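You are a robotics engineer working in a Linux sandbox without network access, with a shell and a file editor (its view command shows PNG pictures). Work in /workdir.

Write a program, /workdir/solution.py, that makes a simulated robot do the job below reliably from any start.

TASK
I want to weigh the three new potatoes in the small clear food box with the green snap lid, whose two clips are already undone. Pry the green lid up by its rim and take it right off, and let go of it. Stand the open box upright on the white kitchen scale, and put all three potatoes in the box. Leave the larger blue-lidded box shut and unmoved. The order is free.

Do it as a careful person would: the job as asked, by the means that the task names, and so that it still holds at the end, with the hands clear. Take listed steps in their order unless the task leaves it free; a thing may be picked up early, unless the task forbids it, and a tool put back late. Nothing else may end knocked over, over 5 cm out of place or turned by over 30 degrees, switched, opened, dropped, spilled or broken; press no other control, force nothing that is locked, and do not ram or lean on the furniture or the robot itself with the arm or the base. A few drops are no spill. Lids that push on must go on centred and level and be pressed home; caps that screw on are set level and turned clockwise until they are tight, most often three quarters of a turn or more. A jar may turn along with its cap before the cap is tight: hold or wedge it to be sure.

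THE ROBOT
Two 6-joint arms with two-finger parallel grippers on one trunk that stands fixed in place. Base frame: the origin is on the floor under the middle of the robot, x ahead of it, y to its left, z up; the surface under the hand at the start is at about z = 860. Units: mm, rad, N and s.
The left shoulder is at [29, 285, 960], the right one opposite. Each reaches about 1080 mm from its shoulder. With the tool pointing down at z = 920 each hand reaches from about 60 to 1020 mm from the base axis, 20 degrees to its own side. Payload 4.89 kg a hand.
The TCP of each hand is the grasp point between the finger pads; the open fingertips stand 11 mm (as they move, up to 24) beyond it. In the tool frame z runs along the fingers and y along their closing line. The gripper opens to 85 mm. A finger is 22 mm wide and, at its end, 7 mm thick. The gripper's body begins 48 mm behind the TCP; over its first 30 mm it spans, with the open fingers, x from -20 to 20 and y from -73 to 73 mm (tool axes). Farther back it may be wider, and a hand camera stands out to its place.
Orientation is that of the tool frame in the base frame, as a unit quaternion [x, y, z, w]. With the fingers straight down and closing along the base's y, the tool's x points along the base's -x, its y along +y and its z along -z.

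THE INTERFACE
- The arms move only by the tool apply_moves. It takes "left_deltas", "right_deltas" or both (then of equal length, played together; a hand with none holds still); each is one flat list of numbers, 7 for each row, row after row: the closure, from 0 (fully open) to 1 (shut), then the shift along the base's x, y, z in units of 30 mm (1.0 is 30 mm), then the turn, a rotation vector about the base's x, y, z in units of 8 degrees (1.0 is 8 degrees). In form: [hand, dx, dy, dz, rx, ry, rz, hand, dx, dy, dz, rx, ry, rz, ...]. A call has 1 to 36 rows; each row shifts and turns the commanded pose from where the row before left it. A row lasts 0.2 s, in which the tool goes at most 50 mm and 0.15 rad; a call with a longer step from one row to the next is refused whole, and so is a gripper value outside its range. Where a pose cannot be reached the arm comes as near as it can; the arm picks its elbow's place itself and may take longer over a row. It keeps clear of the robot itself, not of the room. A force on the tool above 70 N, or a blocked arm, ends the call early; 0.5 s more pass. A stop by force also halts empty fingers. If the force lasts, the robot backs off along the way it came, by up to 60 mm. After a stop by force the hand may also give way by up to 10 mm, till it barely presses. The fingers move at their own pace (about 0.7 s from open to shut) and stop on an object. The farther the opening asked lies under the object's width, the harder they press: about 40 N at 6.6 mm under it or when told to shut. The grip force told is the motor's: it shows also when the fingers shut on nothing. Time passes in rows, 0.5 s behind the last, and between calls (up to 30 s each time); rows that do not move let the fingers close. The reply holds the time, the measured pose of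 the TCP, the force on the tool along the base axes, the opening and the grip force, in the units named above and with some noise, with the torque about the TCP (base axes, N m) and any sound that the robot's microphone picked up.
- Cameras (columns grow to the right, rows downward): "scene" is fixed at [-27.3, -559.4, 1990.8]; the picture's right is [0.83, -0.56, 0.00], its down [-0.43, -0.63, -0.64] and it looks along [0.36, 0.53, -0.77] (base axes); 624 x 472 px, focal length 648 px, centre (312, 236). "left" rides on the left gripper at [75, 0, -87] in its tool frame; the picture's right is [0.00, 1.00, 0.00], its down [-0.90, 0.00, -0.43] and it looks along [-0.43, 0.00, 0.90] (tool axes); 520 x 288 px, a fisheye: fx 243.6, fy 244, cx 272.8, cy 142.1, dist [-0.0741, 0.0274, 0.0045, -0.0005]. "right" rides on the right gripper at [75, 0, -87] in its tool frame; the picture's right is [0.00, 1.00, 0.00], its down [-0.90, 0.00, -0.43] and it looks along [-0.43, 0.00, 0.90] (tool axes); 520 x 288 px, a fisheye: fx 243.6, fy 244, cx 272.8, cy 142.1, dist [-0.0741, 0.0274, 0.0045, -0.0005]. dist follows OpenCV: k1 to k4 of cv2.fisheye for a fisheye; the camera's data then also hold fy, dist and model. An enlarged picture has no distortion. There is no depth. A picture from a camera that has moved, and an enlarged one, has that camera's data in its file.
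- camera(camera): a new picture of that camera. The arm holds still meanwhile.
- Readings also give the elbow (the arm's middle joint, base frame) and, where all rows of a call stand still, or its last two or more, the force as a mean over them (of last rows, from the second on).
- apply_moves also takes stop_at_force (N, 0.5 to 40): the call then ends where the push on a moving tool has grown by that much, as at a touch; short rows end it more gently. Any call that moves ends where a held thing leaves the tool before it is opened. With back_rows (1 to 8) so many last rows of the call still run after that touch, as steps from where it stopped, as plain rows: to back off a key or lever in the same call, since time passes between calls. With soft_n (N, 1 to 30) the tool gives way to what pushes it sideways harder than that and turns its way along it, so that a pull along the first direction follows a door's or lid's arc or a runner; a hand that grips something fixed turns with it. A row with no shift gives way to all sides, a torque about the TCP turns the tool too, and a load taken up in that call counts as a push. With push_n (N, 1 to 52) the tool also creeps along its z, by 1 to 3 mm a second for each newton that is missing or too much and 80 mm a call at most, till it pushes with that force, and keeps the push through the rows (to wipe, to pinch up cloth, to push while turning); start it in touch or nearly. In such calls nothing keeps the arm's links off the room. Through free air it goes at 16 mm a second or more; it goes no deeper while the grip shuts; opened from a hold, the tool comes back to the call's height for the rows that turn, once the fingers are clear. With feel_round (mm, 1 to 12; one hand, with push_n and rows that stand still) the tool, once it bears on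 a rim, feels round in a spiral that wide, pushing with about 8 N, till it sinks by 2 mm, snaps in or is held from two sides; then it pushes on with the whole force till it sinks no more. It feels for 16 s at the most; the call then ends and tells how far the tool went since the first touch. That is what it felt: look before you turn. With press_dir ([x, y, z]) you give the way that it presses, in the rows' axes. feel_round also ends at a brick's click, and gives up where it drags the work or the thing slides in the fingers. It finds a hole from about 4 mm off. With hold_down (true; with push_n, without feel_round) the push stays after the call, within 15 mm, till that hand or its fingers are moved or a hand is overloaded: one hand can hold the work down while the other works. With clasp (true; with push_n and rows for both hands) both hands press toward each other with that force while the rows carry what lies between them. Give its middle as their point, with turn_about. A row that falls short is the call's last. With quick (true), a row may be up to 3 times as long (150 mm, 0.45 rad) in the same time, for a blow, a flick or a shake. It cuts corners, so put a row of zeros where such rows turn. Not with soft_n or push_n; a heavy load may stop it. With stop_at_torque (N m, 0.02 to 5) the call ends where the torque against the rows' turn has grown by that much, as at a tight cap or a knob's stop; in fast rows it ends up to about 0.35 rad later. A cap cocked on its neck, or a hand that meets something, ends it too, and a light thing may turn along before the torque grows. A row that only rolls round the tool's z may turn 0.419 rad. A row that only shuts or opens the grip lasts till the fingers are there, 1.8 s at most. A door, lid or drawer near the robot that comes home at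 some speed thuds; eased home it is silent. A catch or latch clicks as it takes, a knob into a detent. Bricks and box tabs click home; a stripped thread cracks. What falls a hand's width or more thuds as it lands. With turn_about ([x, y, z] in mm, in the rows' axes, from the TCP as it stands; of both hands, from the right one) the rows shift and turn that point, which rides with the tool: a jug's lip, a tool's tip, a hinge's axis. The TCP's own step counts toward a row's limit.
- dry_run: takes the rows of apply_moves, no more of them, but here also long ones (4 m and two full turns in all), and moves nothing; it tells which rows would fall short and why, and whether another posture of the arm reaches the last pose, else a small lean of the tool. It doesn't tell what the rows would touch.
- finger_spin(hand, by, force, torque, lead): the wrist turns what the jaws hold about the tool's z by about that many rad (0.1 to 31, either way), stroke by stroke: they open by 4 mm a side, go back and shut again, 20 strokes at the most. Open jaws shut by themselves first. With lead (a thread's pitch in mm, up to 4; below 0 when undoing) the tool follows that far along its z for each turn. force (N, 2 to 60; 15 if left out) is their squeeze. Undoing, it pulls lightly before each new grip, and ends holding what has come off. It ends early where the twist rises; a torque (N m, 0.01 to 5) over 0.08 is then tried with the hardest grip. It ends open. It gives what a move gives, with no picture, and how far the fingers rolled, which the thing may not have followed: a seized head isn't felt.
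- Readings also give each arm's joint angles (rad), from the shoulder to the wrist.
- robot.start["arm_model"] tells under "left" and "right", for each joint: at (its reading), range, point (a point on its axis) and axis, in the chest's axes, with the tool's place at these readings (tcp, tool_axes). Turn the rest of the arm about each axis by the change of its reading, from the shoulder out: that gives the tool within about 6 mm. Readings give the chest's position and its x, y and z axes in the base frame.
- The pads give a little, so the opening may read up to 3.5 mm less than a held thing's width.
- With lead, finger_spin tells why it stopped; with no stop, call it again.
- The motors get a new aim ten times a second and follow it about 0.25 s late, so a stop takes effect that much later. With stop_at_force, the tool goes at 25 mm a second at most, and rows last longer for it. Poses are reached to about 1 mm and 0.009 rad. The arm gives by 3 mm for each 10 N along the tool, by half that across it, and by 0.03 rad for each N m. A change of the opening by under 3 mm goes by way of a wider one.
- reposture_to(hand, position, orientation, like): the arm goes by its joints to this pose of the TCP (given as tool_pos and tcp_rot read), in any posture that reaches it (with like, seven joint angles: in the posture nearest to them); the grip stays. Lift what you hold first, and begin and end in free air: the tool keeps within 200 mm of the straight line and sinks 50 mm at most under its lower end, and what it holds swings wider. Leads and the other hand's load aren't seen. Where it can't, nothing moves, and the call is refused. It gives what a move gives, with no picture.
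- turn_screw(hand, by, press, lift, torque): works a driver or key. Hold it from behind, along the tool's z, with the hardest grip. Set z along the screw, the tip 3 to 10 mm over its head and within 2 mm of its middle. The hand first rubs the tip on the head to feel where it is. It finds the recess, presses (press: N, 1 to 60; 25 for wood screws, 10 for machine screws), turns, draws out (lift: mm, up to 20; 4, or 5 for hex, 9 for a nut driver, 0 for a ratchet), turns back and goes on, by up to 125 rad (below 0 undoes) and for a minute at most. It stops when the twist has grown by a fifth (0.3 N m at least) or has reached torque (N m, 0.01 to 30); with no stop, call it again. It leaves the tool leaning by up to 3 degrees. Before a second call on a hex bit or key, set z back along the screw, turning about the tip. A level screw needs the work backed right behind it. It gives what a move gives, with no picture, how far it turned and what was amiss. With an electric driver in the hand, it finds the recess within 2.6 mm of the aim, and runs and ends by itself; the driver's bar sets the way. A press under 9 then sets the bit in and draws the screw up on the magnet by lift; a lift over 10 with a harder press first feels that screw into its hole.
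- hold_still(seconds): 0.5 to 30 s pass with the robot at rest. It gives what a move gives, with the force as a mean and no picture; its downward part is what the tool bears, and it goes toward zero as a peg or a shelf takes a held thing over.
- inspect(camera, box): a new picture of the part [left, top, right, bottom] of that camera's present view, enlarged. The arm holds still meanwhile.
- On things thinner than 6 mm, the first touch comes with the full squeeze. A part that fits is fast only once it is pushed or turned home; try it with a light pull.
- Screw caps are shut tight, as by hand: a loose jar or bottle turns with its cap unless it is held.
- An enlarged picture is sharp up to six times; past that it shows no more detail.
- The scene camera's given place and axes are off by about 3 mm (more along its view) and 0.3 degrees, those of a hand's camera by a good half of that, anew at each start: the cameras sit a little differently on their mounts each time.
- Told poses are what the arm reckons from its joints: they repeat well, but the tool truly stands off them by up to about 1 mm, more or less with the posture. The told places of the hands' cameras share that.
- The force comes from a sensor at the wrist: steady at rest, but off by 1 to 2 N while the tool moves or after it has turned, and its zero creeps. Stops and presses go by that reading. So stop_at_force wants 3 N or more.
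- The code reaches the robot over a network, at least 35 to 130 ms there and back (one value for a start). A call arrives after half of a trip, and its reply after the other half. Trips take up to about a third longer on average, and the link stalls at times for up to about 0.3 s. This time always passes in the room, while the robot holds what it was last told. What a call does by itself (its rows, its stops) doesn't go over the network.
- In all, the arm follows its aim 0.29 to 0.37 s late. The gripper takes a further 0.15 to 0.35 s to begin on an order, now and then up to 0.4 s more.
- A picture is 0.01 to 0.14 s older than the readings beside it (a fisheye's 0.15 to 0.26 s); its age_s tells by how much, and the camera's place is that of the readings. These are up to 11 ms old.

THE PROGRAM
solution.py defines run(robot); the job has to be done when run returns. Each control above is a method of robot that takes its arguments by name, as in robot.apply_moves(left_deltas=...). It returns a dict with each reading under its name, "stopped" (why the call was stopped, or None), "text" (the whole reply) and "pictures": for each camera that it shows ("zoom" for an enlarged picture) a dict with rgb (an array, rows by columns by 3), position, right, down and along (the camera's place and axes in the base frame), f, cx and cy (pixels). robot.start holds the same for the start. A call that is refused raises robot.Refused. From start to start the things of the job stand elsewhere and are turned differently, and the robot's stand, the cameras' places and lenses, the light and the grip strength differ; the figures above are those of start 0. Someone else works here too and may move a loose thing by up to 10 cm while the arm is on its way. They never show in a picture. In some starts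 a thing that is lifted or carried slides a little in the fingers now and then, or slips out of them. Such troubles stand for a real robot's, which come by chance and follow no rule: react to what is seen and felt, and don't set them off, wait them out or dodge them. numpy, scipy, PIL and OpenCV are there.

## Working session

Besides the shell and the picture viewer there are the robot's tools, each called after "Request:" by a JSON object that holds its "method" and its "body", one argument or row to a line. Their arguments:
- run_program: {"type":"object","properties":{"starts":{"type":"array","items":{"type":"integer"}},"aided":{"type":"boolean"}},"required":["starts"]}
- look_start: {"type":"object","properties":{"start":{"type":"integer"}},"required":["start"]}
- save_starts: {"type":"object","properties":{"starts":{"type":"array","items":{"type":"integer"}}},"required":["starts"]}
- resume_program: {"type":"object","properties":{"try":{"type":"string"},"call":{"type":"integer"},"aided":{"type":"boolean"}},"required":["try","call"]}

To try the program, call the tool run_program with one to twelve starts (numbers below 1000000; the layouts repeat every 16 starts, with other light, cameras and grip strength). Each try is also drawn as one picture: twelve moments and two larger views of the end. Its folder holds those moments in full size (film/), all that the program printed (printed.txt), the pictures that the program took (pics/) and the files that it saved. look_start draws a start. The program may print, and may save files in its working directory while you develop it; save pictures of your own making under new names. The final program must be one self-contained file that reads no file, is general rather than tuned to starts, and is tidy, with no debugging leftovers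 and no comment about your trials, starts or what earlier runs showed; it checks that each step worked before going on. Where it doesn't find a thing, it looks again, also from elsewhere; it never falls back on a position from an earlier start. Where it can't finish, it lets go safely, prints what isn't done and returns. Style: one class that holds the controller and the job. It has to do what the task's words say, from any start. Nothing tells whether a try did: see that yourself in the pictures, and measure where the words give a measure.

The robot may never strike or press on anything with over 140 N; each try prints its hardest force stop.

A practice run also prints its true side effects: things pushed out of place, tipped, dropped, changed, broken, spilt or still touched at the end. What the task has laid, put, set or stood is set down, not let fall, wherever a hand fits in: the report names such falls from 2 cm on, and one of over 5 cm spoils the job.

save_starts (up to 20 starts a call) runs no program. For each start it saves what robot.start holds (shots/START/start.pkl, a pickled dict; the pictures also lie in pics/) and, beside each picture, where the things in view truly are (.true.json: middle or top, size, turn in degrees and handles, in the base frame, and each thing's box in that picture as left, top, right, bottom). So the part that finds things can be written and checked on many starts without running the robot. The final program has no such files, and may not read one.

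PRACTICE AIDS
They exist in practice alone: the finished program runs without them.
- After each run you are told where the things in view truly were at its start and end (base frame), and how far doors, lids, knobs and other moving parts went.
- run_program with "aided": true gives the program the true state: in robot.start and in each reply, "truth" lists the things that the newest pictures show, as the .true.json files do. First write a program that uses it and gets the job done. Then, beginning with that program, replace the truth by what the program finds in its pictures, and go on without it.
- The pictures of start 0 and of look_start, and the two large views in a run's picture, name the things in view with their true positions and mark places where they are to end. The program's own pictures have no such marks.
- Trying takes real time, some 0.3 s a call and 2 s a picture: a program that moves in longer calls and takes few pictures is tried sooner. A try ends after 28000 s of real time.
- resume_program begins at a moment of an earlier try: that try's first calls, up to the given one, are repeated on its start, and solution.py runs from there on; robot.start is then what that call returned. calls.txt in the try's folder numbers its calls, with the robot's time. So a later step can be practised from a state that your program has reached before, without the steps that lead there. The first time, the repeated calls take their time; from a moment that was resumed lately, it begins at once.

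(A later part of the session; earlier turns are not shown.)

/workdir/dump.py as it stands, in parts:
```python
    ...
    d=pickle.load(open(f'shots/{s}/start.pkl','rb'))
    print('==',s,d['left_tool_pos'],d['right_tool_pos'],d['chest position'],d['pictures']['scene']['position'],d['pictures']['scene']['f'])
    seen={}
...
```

View /tmp/m0.png

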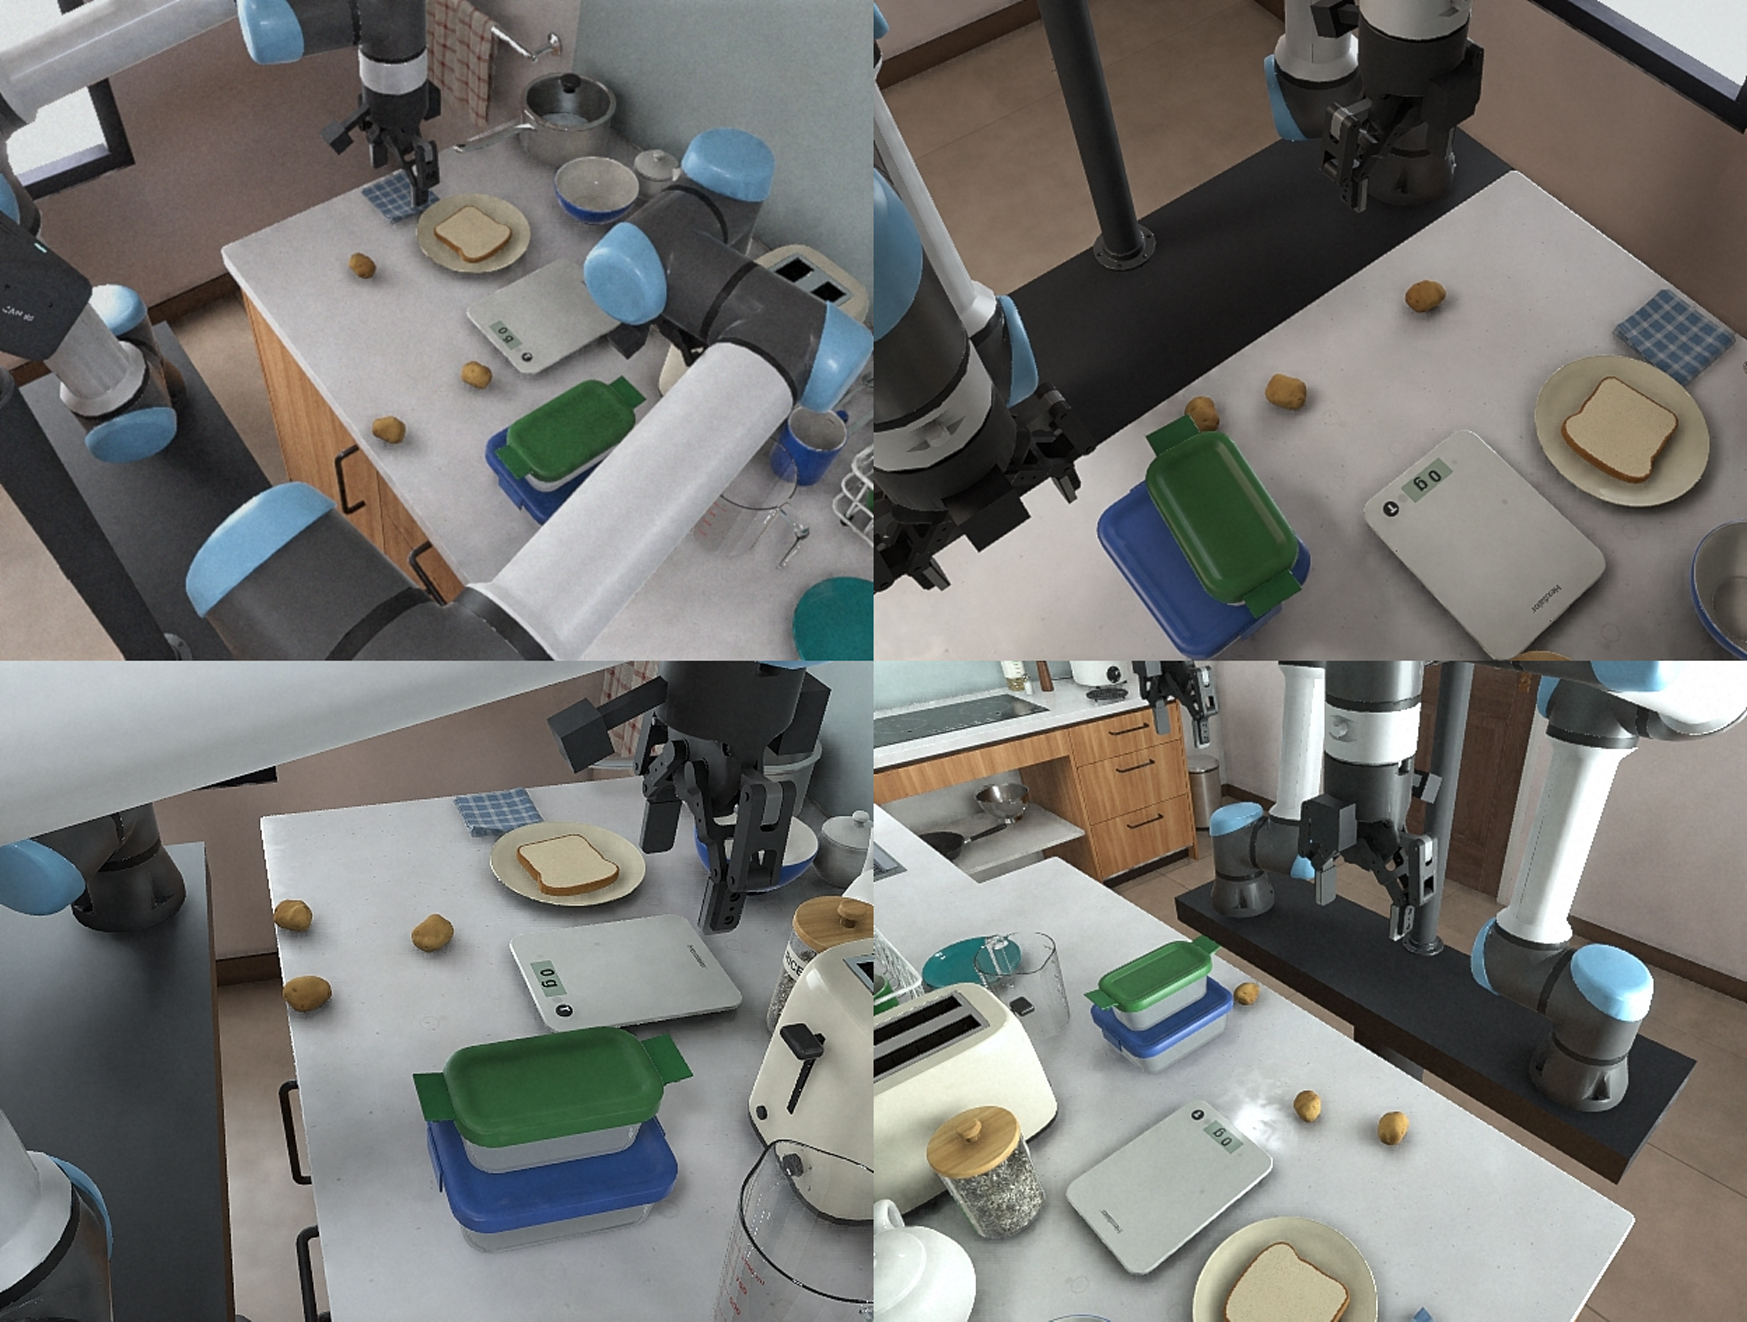

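View /tmp/m1.png

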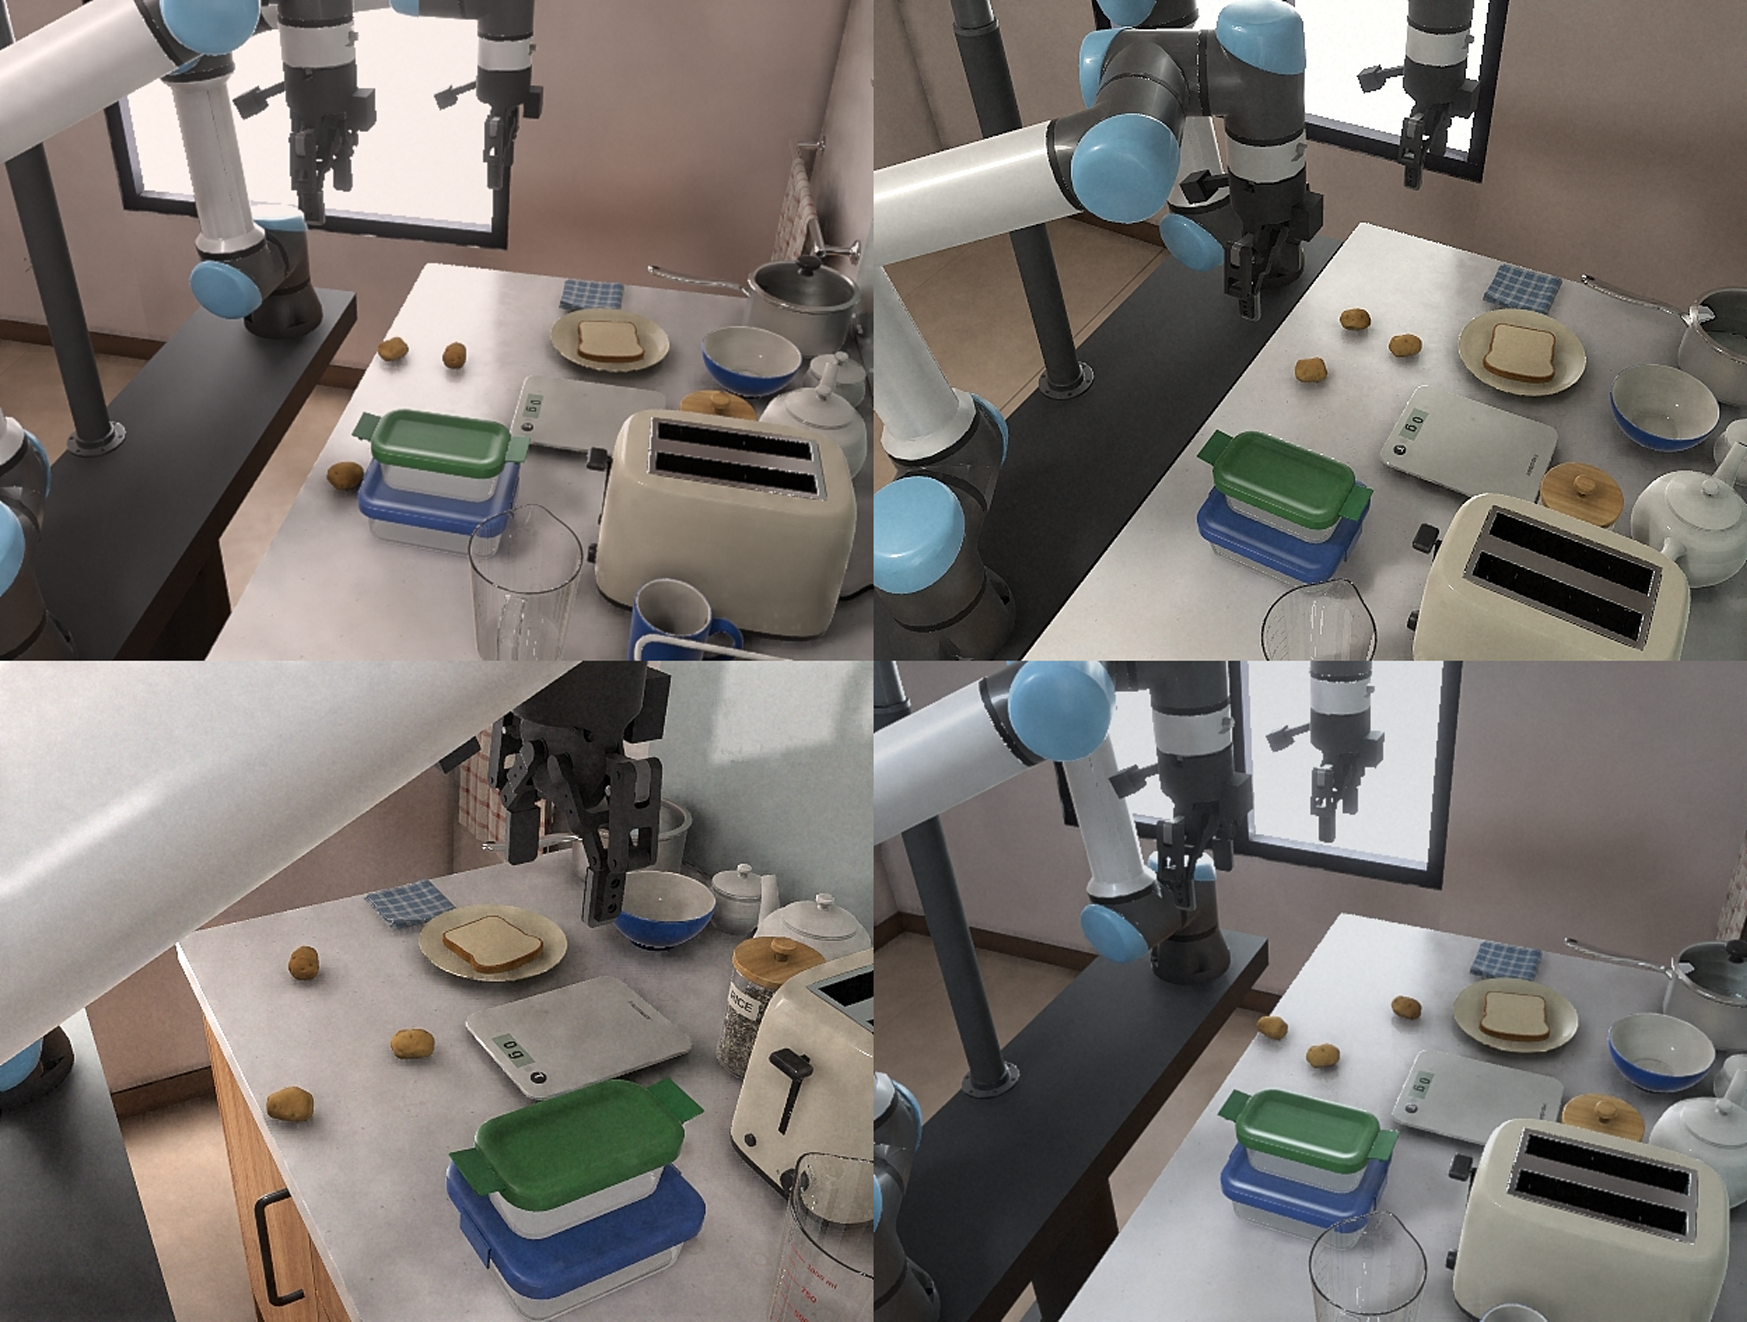

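View /tmp/m2.png

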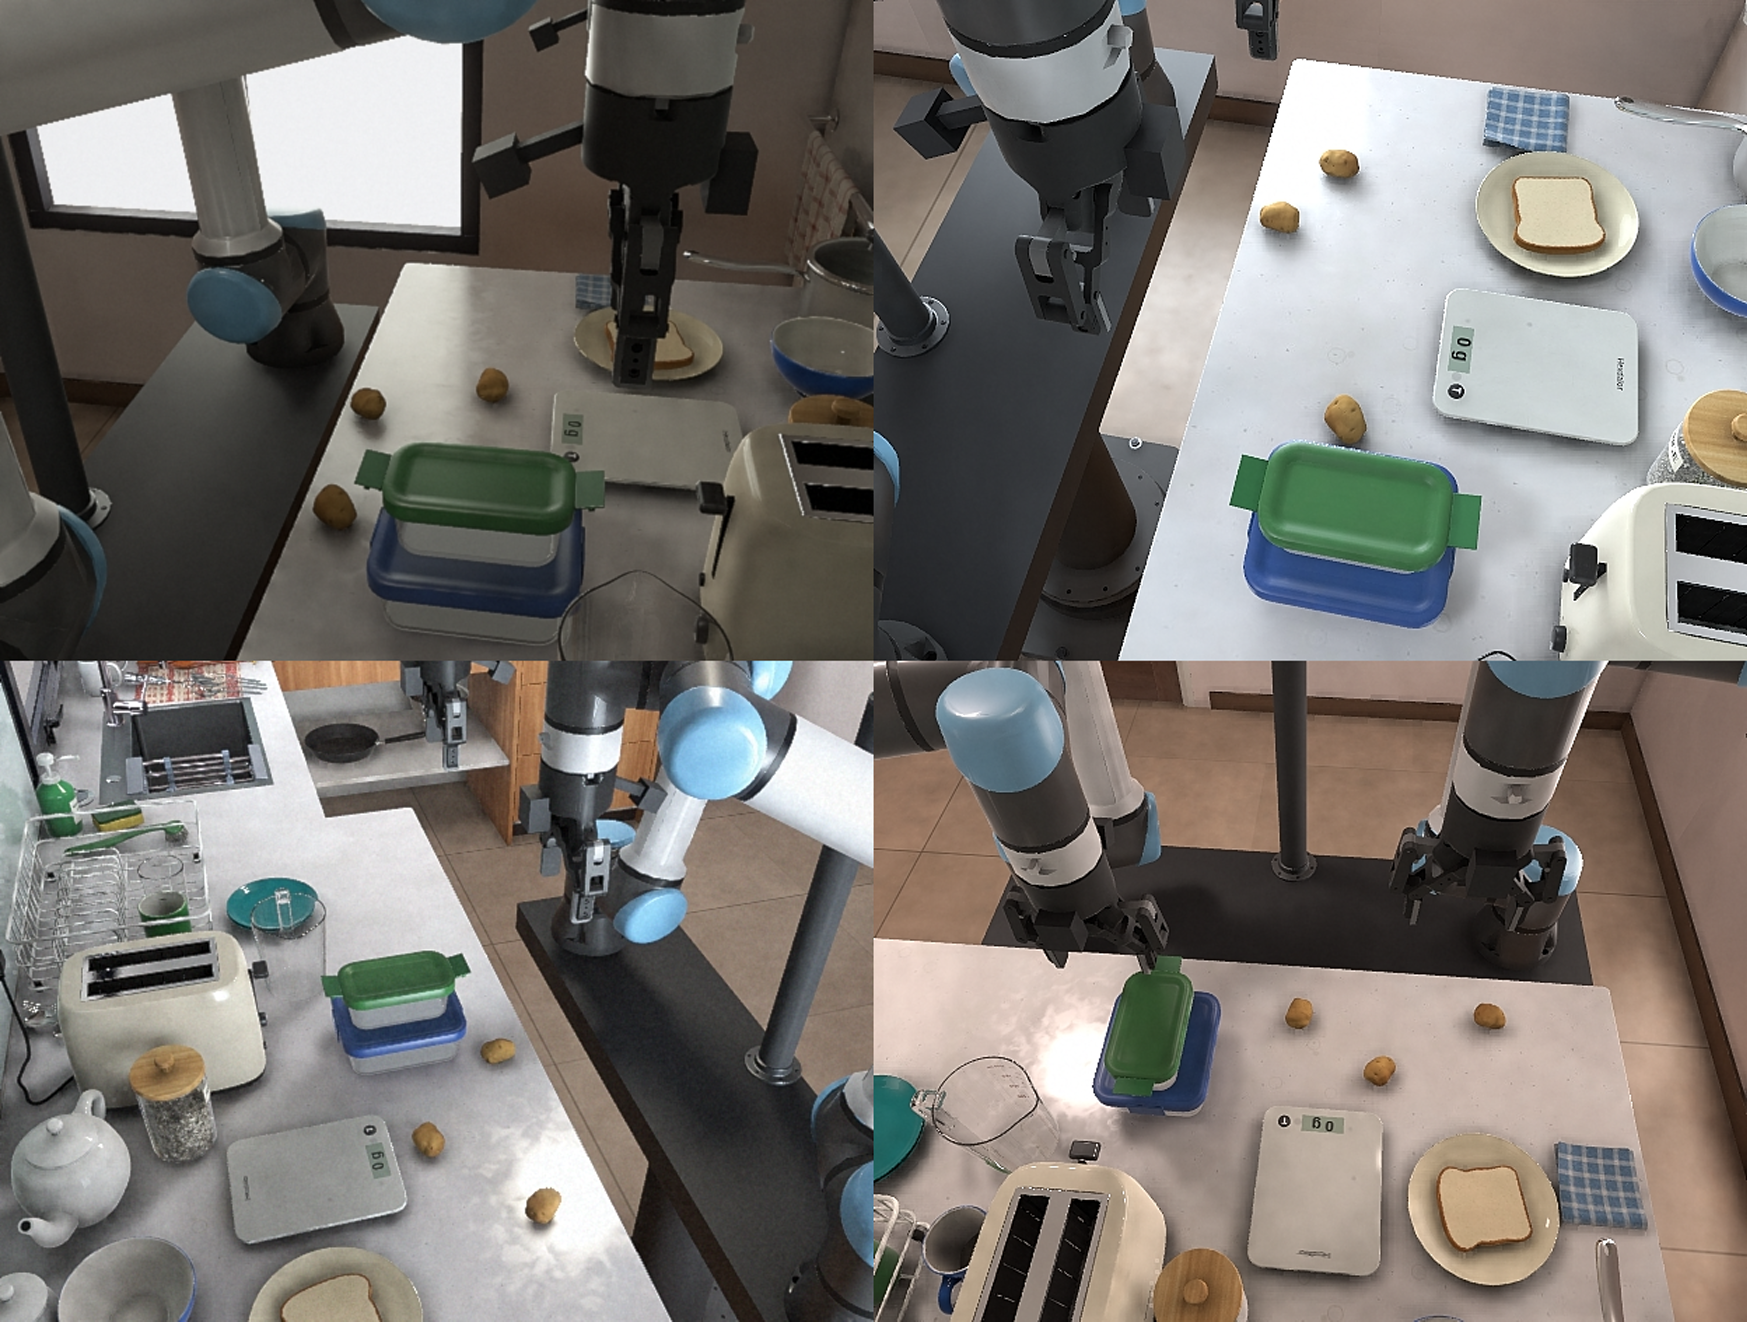

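```bash
cd /workdir; cat > base.py <<'E'
import numpy as np, cv2, pickle
from scipy.spatial.transform import Rotation as Rot
def proj(pic,P):
    d=np.atleast_2d(P)-pic['position']
    x,y,z=d@pic['right'],d@pic['down'],d@pic['along']
    if pic.get('model')=='fisheye':
        r=np.hypot(x,y)+1e-9; t=np.arctan2(r,z); k=pic['dist']
        td=t*(1+k[0]*t**2+k[1]*t**4+k[2]*t**6+k[3]*t**8)
        return np.stack([pic['cx']+pic['f']*td*x/r,pic['cy']+pic.get('fy',pic['f'])*td*y/r],-1)
    return np.stack([pic['cx']+pic['f']*x/z,pic['cy']+pic.get('fy',pic['f'])*y/z],-1)
def frame(z,x):
    z=np.array(z,float);z/=np.linalg.norm(z);x=np.array(x,float);x-=z*(x@z);x/=np.linalg.norm(x)
    return np.stack([x,np.cross(z,x),z],1)
class B:
    def __init__(s,robot):
        s.r=robot;s.st=robot.start;s.n=0
        s.g={h:(1.0 if s.st[h+'_grip_force']>5 else float(np.clip(1-s.st[h+'_grip_width']/85,0,1))) for h in('left','right')}
    def pose(s,h): return np.array(s.st[h+'_tool_pos'],float),Rot.from_quat(s.st[h+'_tcp_rot']).as_matrix()
    def rep(s,tag=''):
        st=s.st
        print('--',tag,'t',st['clock'],'STOP' if st['stopped'] else '',st['stopped'] or '',[l for l in st['text'].split('\n') if 'sound' in l or 'hear' in l])
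        for h in('left','right'):
            print('    ',h[0],st[h+'_tool_pos'],'F',st[h+'_ft_force'],'T',st[h+'_wrist_torque'],'w',st[h+'_grip_width'],st[h+'_grip_force'],'q',st[h+'_joint angles'])
    def move(s,h,p=None,R=None,w=None,step=45,turn=.14,minrows=1,tag='',**kw):
        p0,R0=s.pose(h)
        if w is not None: s.g[h]=float(np.clip(1-w/85,0,1))
        d=np.zeros(3) if p is None else np.array(p)-p0
        rv=np.zeros(3) if R is None else Rot.from_matrix(R@R0.T).as_rotvec()
        n=int(max(minrows,np.ceil(np.linalg.norm(d)/step),np.ceil(np.linalg.norm(rv)/turn)))
        row=[s.g[h],*(d/n/30),*(np.degrees(rv)/n/8)]
        while n>0:
            k=min(n,36);n-=k
            s.st=s.r.apply_moves(**{h+'_deltas':[float(v) for v in row]*k},**kw)
            if s.st['stopped']:break
        s.rep(tag or h);return s.st
    def repo(s,h,p,R,like=None):
        kw={} if like is None else {'like':[float(v) for v in like]}
        s.st=s.r.reposture_to(hand=h,position=[float(v) for v in p],orientation=[float(v) for v in Rot.from_matrix(R).as_quat()],**kw);s.rep('repo '+h)
    def save(s,name,pic):
        cv2.imwrite(name+'.png',np.asarray(pic['rgb'])[:,:,::-1]);pickle.dump(pic,open(name+'.pkl','wb'))
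    def cam(s,c,name=None):
        r=s.r.camera(camera=c);s.truth=r.get('truth');pic=r['pictures'][c]
        if name:s.save(name,pic)
        return pic
    def zoom(s,c,P,half,name,pic=None):
        pic=pic or s.cam(c)
        u,v=proj(pic,P)[0];H,W=pic['rgb'].shape[:2]
        a=half*pic['f']/np.linalg.norm(np.array(P)-pic['position'])
        box=[int(max(0,u-a)),int(max(0,v-a*.75)),int(min(W,u+a)),int(min(H,v+a*.75))]
        try: r=s.r.inspect(camera=c,box=box)
        except Exception as e: print('zoom fail',e);return
        s.truth=r.get('truth');z=r['pictures']['zoom'];s.save(name,z);return z
E
cat > e1.py <<'E'
def run(robot):
    b=B(robot)
    T=robot.start['truth'];print(type(T),str(T)[:300])
    c=np.array([t for t in T if t['name']=='food box' and 'centre' in t][0]['centre'])
    sc=robot.start['pictures']['scene']
    b.zoom('scene',c,130,'z_box',sc)
    b.zoom('scene',c+[-70,-30,10],50,'z_box2',sc)
    down=frame([0,0,-1],[-1,0,0])
    b.move('right',[450,-200,1200],down)
    print(b.st['text']);print(b.st.keys(),b.st['pictures'].keys())
    # left camera looks at right gripper from +y
    a=np.radians(25.5)
    R=frame([0,-np.cos(a),-np.sin(a)],[0,0,-1])
    R=frame([0.0,-np.cos(.3),-np.sin(.3)],[-1,0,0])
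    b.move('left',[525,60,1260],R)
    pic=b.cam('left','l_side')
    z=b.zoom('left',[450,-200,1280],170,'z_grip_side',pic)
    print({k:(v if k!='rgb' else v.shape) for k,v in z.items()})
    b.move('right',None,frame([0,0,-1],[0,-1,0]))
    b.zoom('left',[450,-200,1280],170,'z_grip_front',pic)
    b.move('right',w=40)
    b.zoom('left',[450,-200,1280],170,'z_grip_front40',pic)
    b.move('right',w=0)
    b.zoom('left',[450,-200,1280],170,'z_grip_front0',pic)
E
cat base.py e1.py > solution.py
```

```text
(no output)
```

Request:
{"method": "run_program", "body": {
  "starts": [2],
  "aided": true
}}

```text
start 2: the program ran to its end; ended at 11 s after 12 calls; force stops 0; side effects: none; picture: runs/002_start2/film.png
truly, at the start (base frame, mm): food box middle [450.0, -200.0, 954.0], turned 180.0 degrees; kitchen scale pan top [638.0, 45.0, 878.0], turned -90.0 degrees; new potato middle [275.0, 83.0, 877.0], turned -151.0 degrees; new potato middle [274.0, 226.0, 877.0], turned -45.0 degrees; new potato middle [430.0, 156.0, 876.0], turned -151.0 degrees; green-lidded food box clip middle [548.0, -200.0, 989.0], turned to 100.0 degrees (shut 0.0, open 100.0); lid middle [450.0, -200.0, 983.0], turned 180.0 degrees; green-lidded food box clip middle [352.0, -200.0, 989.0], turned to 100.0 degrees (shut 0.0, open 100.0); lid middle [450.0, -200.0, 919.0], turned 180.0 degrees; measuring jug middle [585.0, -395.0, 932.0], turned -90.0 degrees; sandwich box middle [450.0, -200.0, 890.0], turned 180.0 degrees; sandwich box clip middle [355.0, -200.0, 912.0], turned to 0.0 degrees (shut 0.0, open 100.0); toaster lever middle [761.0, -230.0, 986.0], slid to -0.0 (shut 0.0, open 76.0); toaster browning dial middle [651.0, -260.0, 898.0], turned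 to 100.0 degrees (shut 0.0, open 250.0); toaster cancel button middle [655.0, -200.0, 898.0], slid to -0.0 (shut 0.0, open 2.0); toaster middle [792.0, -230.0, 955.0], turned -90.0 degrees
truly, at the end (base frame, mm): food box middle [450.0, -200.0, 954.0], turned 180.0 degrees; kitchen scale pan top [638.0, 45.0, 878.0], turned -90.0 degrees; new potato middle [275.0, 83.0, 877.0], turned -151.0 degrees; new potato middle [274.0, 226.0, 877.0], turned -45.0 degrees; new potato middle [430.0, 156.0, 876.0], turned -151.0 degrees; lid middle [450.0, -200.0, 983.0], turned 180.0 degrees; green-lidded food box clip middle [548.0, -200.0, 989.0], turned to 100.0 degrees (shut 0.0, open 100.0); green-lidded food box clip middle [352.0, -200.0, 989.0], turned to 100.0 degrees (shut 0.0, open 100.0); lid middle [450.0, -200.0, 919.0], turned 180.0 degrees; sandwich box clip middle [355.0, -200.0, 912.0], turned to 0.0 degrees (shut 0.0, open 100.0); sandwich box middle [450.0, -200.0, 890.0], turned 180.0 degrees; measuring jug middle [585.0, -395.0, 932.0], turned -90.0 degrees; toaster cancel button middle [655.0, -200.0, 898.0], slid to -0.0 (shut 0.0, open 2.0); toaster browning dial middle [651.0, -260.0, 898.0], turned to 100.0 degrees (shut 0.0, open 250.0); toaster lever middle [761.0, -230.0, 986.0], slid to -0.0 (shut 0.0, open 76.0); kitchen scale tare button middle [534.0, -10.0, 879.0], slid to -0.0 (shut 0.0, open 2.0)
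truly, parts that move: green-lidded food box clip turns from 0 (shut) to 100 (open) degrees: 100 at the start, 100 to 100 on the way, 100 at the end; green-lidded food box clip turns from 0 (shut) to 100 (open) degrees: 100 at the start, 100 to 100 on the way, 100 at the end; sandwich box clip turns from 0 (shut) to 100 (open) degrees: 0 at the start, 0 to 0 on the way, 0 at the end; toaster lever slides from 0 (shut) to 76 (open) mm: -0 at the start, -0 to -0 on the way, -0 at the end; toaster browning dial turns from 0 (shut) to 250 (open) degrees: 100 at the start, 100 to 100 on the way, 100 at the end; toaster cancel button slides from 0 (shut) to 2 (open) mm: -0 at the start, -0 to -0 on the way, -0 at the end; sandwich box clip turns from 0 (shut) to 100 (open) degrees: 0 at the start, 0 to 0 on the way, 0 at the end; sandwich box clip turns from 0 (shut) to 100 (open) degrees: 0 at the start, 0 to 0 on the way, 0 at the end
torque: [0.07, -0.03, -0.02]
left_grip_width: 85.2
left_grip_force: 0.0
left_joint angles: [0.421, -0.157, 0.0, 1.311, 1.152, 1.571, 0.419]
left_elbow: [-3.9, 440.9, 1380.0]
right_tool_pos: [450.3, -199.7, 1200.1]
right_tcp_rot: [0.0, 1.0, 0.0, 0.001]
right_ft_force: [0.2, 0.3, -0.4]
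right_wrist_torque: [-0.02, 0.01, 0.0]
right_grip_width: 85.2
right_grip_force: 0.1
right_joint angles: [0.211, -0.141, 0.0, 1.555, 1.415, 1.571, 0.211]
right_elbow: [-0.1, -425.9, 1380.9]
right joints allow a turn about the tool's z of: [2.793, -3.142]
chest position: [-0.1, 0.0, 959.9]
chest axes: [[1.0, 0.0, 0.0], [0.0, 1.0, 0.0], [0.0, 0.0, 1.0]]
dict_keys(['stopped', 'text', 'clock', 'left_tool_pos', 'left_tcp_rot', 'left_ft_force', 'left_wrist_torque', 'left_grip_width', 'left_grip_force', 'left_joint angles', 'left_elbow', 'right_tool_pos', 'right_tcp_rot', 'right_ft_force', 'right_wrist_torque', 'right_grip_width', 'right_grip_force', 'right_joint angles', 'right_elbow', "right joints allow a turn about the tool's z of", 'chest position', 'chest axes', 'truth', 'pictures']) dict_keys([])
-- left t 4.4   []
     l [524.9, 59.8, 1260.1] F [0.5, 0.8, -2.3] T [-0.35, -0.04, -0.16] w 85.2 0.0 q [-0.01, -0.058, 0.0, 1.751, 1.649, 0.305, -0.04]
     r [450.3, -199.7, 1200.2] F [0.1, -0.3, -0.2] T [0.03, 0.02, -0.01] w 85.2 0.1 q [0.209, -0.141, 0.0, 1.555, 1.414, 1.571, 0.211]
{'position': array([ 449.7,  142.6, 1287.2]), 'right': array([-0.0029,  0.2993, -0.9541]), 'down': array([0.9036, 0.4095, 0.1256]), 'along': array([ 0.4283, -0.8618, -0.2717]), 'f': 332.4, 'cx': 438.3, 'cy': 431.1, 'age_s': 0.236, 'rgb': (520, 520, 3)}
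-- right t 7.9   []
     l [524.7, 59.9, 1260.1] F [0.9, 0.4, -2.1] T [-0.29, 0.0, -0.22] w 85.2 0.0 q [-0.01, -0.059, 0.0, 1.752, 1.653, 0.304, -0.037]
     r [450.3, -199.7, 1200.2] F [-1.9, 1.4, 1.1] T [-0.22, -0.2, -0.02] w 85.2 0.1 q [0.209, -0.14, 0.0, 1.553, 1.412, 1.569, -1.36]
-- right t 9.7   []
     l [524.7, 59.9, 1260.1] F [1.0, 0.2, -1.9] T [-0.25, 0.0, -0.24] w 85.2 0.0 q [-0.01, -0.059, 0.0, 1.752, 1.653, 0.304, -0.037]
     r [450.3, -199.7, 1200.2] F [-2.0, 1.3, 1.4] T [-0.2, -0.22, -0.02] w 40.3 0.0 q [0.209, -0.14, 0.0, 1.553, 1.412, 1.569, -1.358]
-- right t 11.2   []
     l [524.7, 59.9, 1260.1] F [0.5, 0.2, -1.7] T [-0.22, -0.03, -0.18] w 85.2 0.1 q [-0.01, -0.059, 0.0, 1.752, 1.653, 0.304, -0.037]
     r [450.3, -199.7, 1200.2] F [-2.0, 1.4, 1.4] T [-0.22, -0.23, -0.02] w 0.0 18.5 q [0.209, -0.14, 0.0, 1.553, 1.412, 1.569, -1.358]
```

```bash
cd /workdir; ls -R runs/002_start2 | head -60; cat runs/002_start2/calls.txt | cut -c1-200; cat > mont.py <<'E'
import sys,cv2,numpy as np
# mont.py cols height files...
cols=int(sys.argv[1]);H=int(sys.argv[2]);ims=[cv2.imread(f) for f in sys.argv[3:]]
ims=[cv2.resize(i,(int(i.shape[1]*H/i.shape[0]),H),interpolation=cv2.INTER_CUBIC if H>i.shape[0] else cv2.INTER_AREA) for i in ims]
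W=max(i.shape[1] for i in ims)
ims=[np.pad(i,((0,0),(0,W-i.shape[1]),(0,0))) for i in ims]
for i,f in zip(ims,sys.argv[3:]): cv2.putText(i,f[-34:-4],(3,12),0,.4,(0,255,255),1)
while len(ims)%cols: ims.append(np.zeros_like(ims[0]))
cv2.imwrite('/tmp/m.png',np.vstack([np.hstack(ims[k:k+cols]) for k in range(0,len(ims),cols)]))
E
python3 mont.py 3 520 $(find runs/002_start2 -name 'z_*.png' | sort)
```

```text
runs/002_start2:
calls.txt
film
film.png
l_side.pkl
l_side.png
pics
printed.txt
solution.py
z_box.pkl
z_box.png
z_box2.pkl
z_box2.png
z_grip_front.pkl
z_grip_front.png
z_grip_front0.pkl
z_grip_front0.png
z_grip_front40.pkl
z_grip_front40.png
z_grip_side.pkl
z_grip_side.png

runs/002_start2/film:
00_0s.png
01_0s.png
02_0s.png
03_8s.png
04_8s.png
05_8s.png
06_8s.png
07_8s.png
08_8s.png
09_11s.png
10_11s.png
11_11s.png

runs/002_start2/pics:
000_left.json
000_left.png
000_right.json
000_right.png
000_scene.json
000_scene.png
001_zoom.json
001_zoom.png
002_zoom.json
002_zoom.png
005_left.json
005_left.png
006_zoom.json
006_zoom.png
009_zoom.json
009_zoom.png
011_zoom.json
011_zoom.png
013_zoom.json
013_zoom.png
1 0.1 s inspect
2 0.2 s inspect
3 1.6 s apply_moves
4 4.4 s apply_moves
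5 4.5 s camera
6 4.7 s inspect
7 7.9 s apply_moves
8 8.0 s inspect
9 9.7 s apply_moves
10 9.8 s inspect
11 11.2 s apply_moves
12 11.3 s inspect
```

View /tmp/m.png

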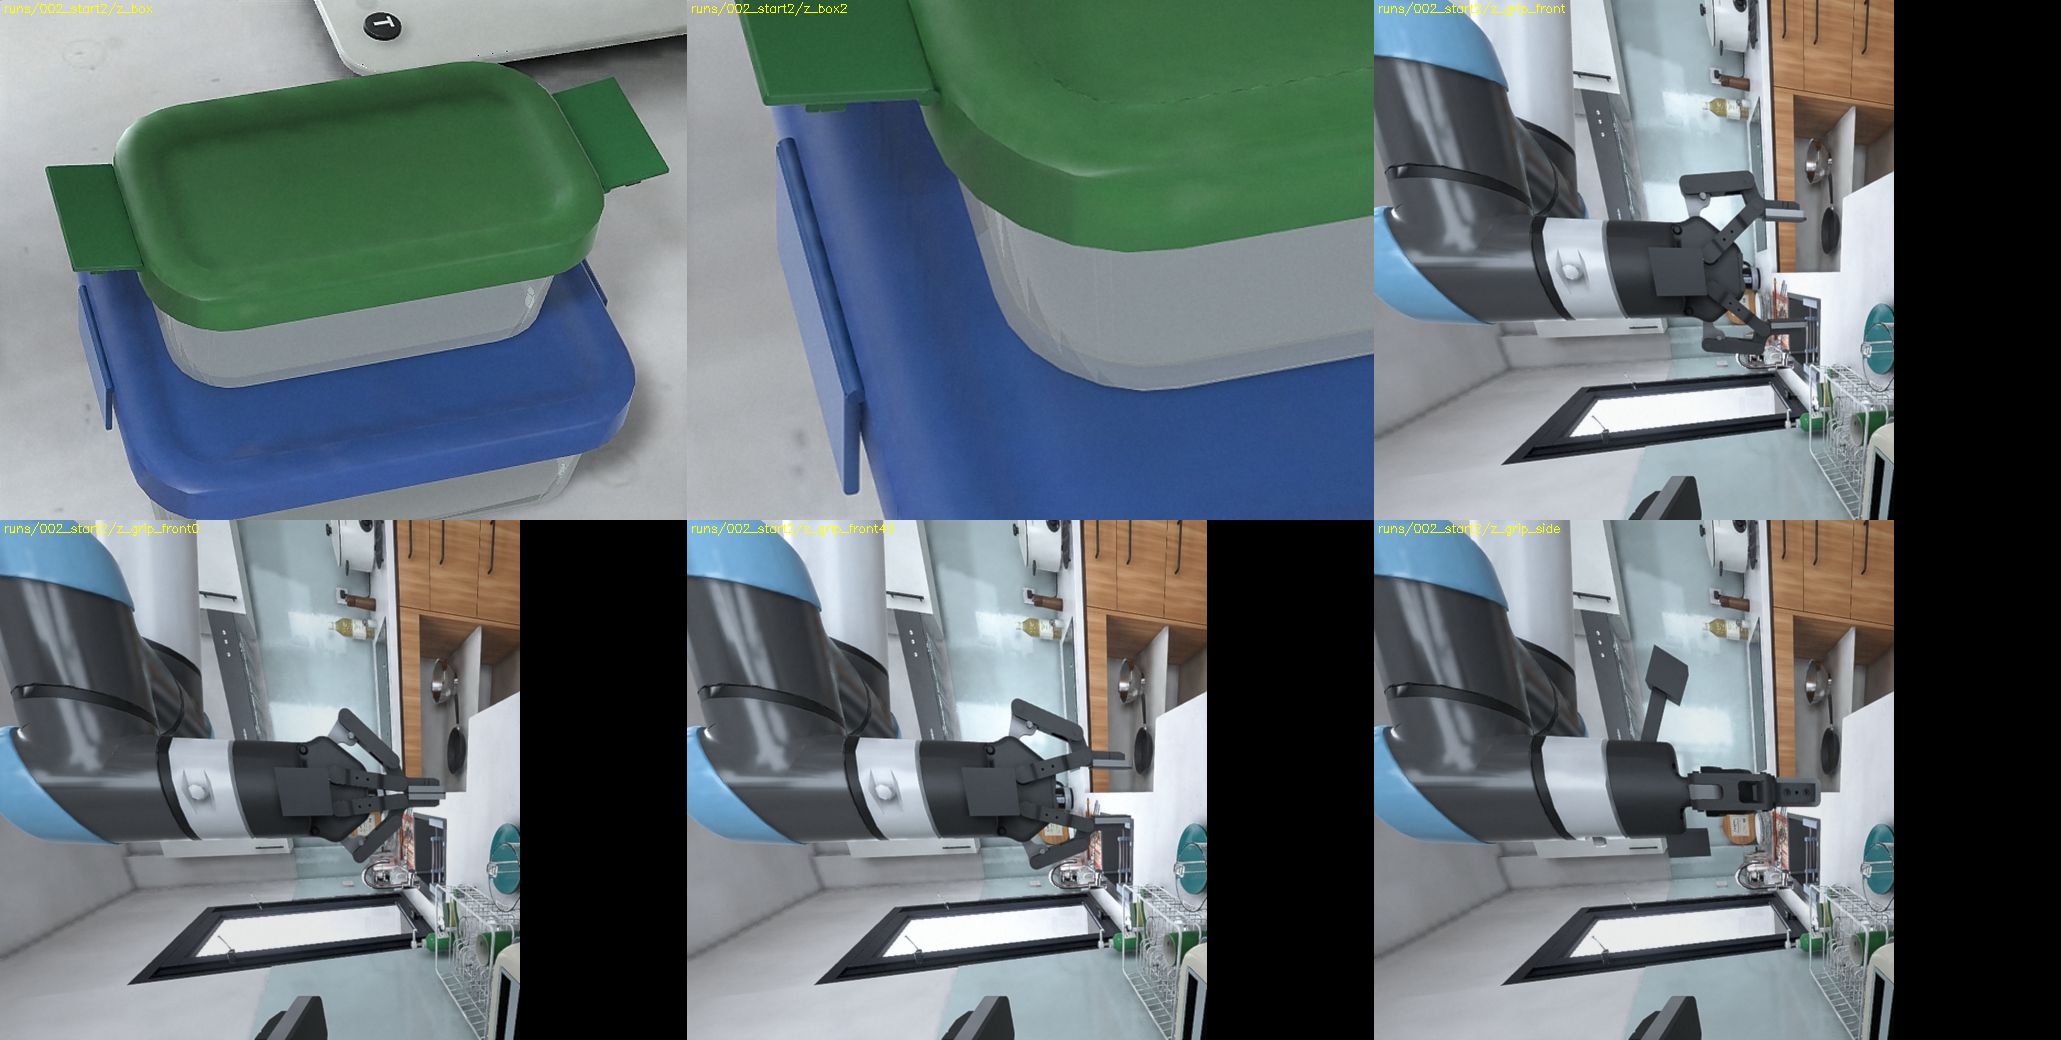

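```bash
cd /workdir; cat > rect.py <<'E'
from base import *
def rect(pic,o,ex,ey,xr,yr,s=3,grid=10,gain=1.0):
    xs=np.arange(xr[0],xr[1],1/s);ys=np.arange(yr[1],yr[0],-1/s)
    X,Y=np.meshgrid(xs,ys)
    P=np.array(o,float)+X[...,None]*np.array(ex)+Y[...,None]*np.array(ey)
    uv=proj(pic,P.reshape(-1,3)).reshape(*X.shape,2).astype(np.float32)-.5
    im=cv2.remap(np.ascontiguousarray(pic['rgb'][:,:,::-1]),uv[...,0],uv[...,1],cv2.INTER_CUBIC)
    im=(255*(im/255.)**(1/gain)).astype(np.uint8)
    ov=im.copy()
    for x in range(int(np.ceil(xr[0]/grid))*grid,xr[1],grid):
        u=int((x-xr[0])*s);cv2.line(ov,(u,0),(u,im.shape[0]),(0,0,255) if x%50==0 else (0,255,255),1)
    for y in range(int(np.ceil(yr[0]/grid))*grid,yr[1],grid):
        v=int((yr[1]-y)*s);cv2.line(ov,(0,v),(im.shape[1],v),(0,0,255) if y%50==0 else (0,255,255),1)
    im=cv2.addWeighted(im,.75,ov,.25,0)
    for x in range(int(np.ceil(xr[0]/50))*50,xr[1],50): cv2.putText(im,str(x),(int((x-xr[0])*s),10),0,.4,(0,0,255))
    for y in range(int(np.ceil(yr[0]/50))*50,yr[1],50): cv2.putText(im,str(y),(0,int((yr[1]-y)*s)),0,.4,(0,0,255))
    return im
if __name__=='__main__':
    ims=[rect(pickle.load(open(f'runs/002_start2/z_grip_{n}.pkl','rb')),[450.3,-199.7,1200.2],[1,0,0],[0,0,1],xr,(-35,160),gain=1.6) for n,xr in(('side',(-120,70)),('front',(-80,80)),('front40',(-80,80)),('front0',(-80,80)))]
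    cv2.imwrite('/tmp/m.png',np.hstack(ims))
E
python3 rect.py
```

```text
(no output)
```

View /tmp/m.png

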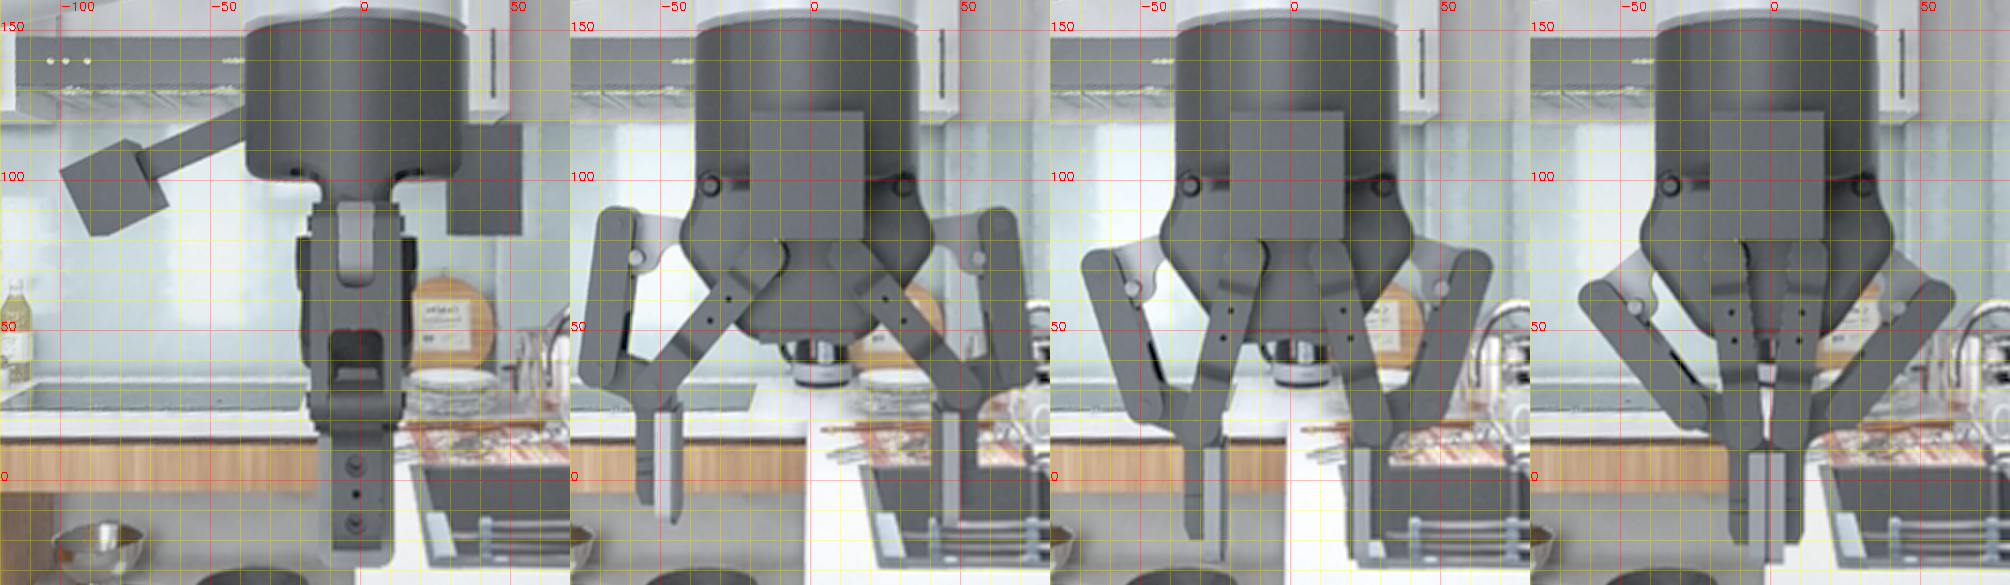

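```bash
cd /workdir; cat >> base.py <<'E'
from scipy.optimize import least_squares
def fk(st,h,q):
    m=st['arm_model'][h];R=np.eye(3);t=np.zeros(3);pts=[]
    for i in range(7):
        a=np.array(m['axis'][i]);p=np.array(m['point'][i]);pts.append(R@p+t)
        Ri=Rot.from_rotvec(a*(q[i]-m['at'][i])).as_matrix()
        t=t+R@(p-Ri@p);R=R@Ri
    c=np.array(st['chest position'])
    return R@np.array(m['tcp'])+t+c,R@np.array(m['tool_axes']).T,np.array(pts)+c
def ik(st,h,p,R,q0):
    def f(q):
        P,Q,_=fk(st,h,q);return np.r_[(P-p)/300,Rot.from_matrix(Q@R.T).as_rotvec(),q[2]]
    r=least_squares(f,q0);return r.x,np.linalg.norm(r.fun)
def thing(T,name,pred=lambda t:True):
    return [t for t in T if t['name']==name and 'centre' in t and pred(t)]
def show(T):
    for t in T or []:
        if t['name'] in('food box','lid','sandwich box','new potato') and 'centre' in t: print('      T',t['name'],t['centre'],t.get('yaw'),t.get('tilt'),t.get('foot_top_z'))
E
cat > e2.py <<'E'
def run(robot):
    b=B(robot);S=robot.start
    t=thing(S['truth'],'food box')[0];c=np.array(t['centre']);c[2]=t['foot_top_z'][0]
    psi=np.radians((t['yaw']+90)%180-90);u=np.array([np.cos(psi),np.sin(psi),0]);v=np.array([-u[1],u[0],0]);Z=np.array([0,0,1.])
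    th=np.radians(25);RL=frame(-v*np.cos(th)-Z*np.sin(th),-u)
    b.move('left',c+v*230+Z*230+u*30,RL)
    th=np.radians(11);RH=frame(u*np.cos(th)-Z*np.sin(th),Z)
    pre=c-u*105+Z*170
    q,e=ik(S,'right',pre,RH,[.6,-.4,0,2.2,.5,-1,0]);print(q,e,fk(S,'right',q)[2])
    b.repo('right',pre,RH,q)
    b.cam('right','r_pre');b.cam('scene','s_pre')
    b.move('right',c-u*105+Z*22,RH)
    b.cam('right','r_pre2')
    b.move('left',c+v*150+Z*90+u*30,RL)
    b.cam('left','l_pre')
    b.move('right',c-u*40+Z*21.5,RH,stop_at_force=6)
    b.zoom('left',c-u*50+Z*30,90,'l_in')
    b.move('right',w=0)
    b.zoom('left',c-u*50+Z*30,90,'l_hold');show(b.truth)
    b.cam('right','r_hold')
E
cat base.py e2.py > solution.py
```

```text
(no output)
```

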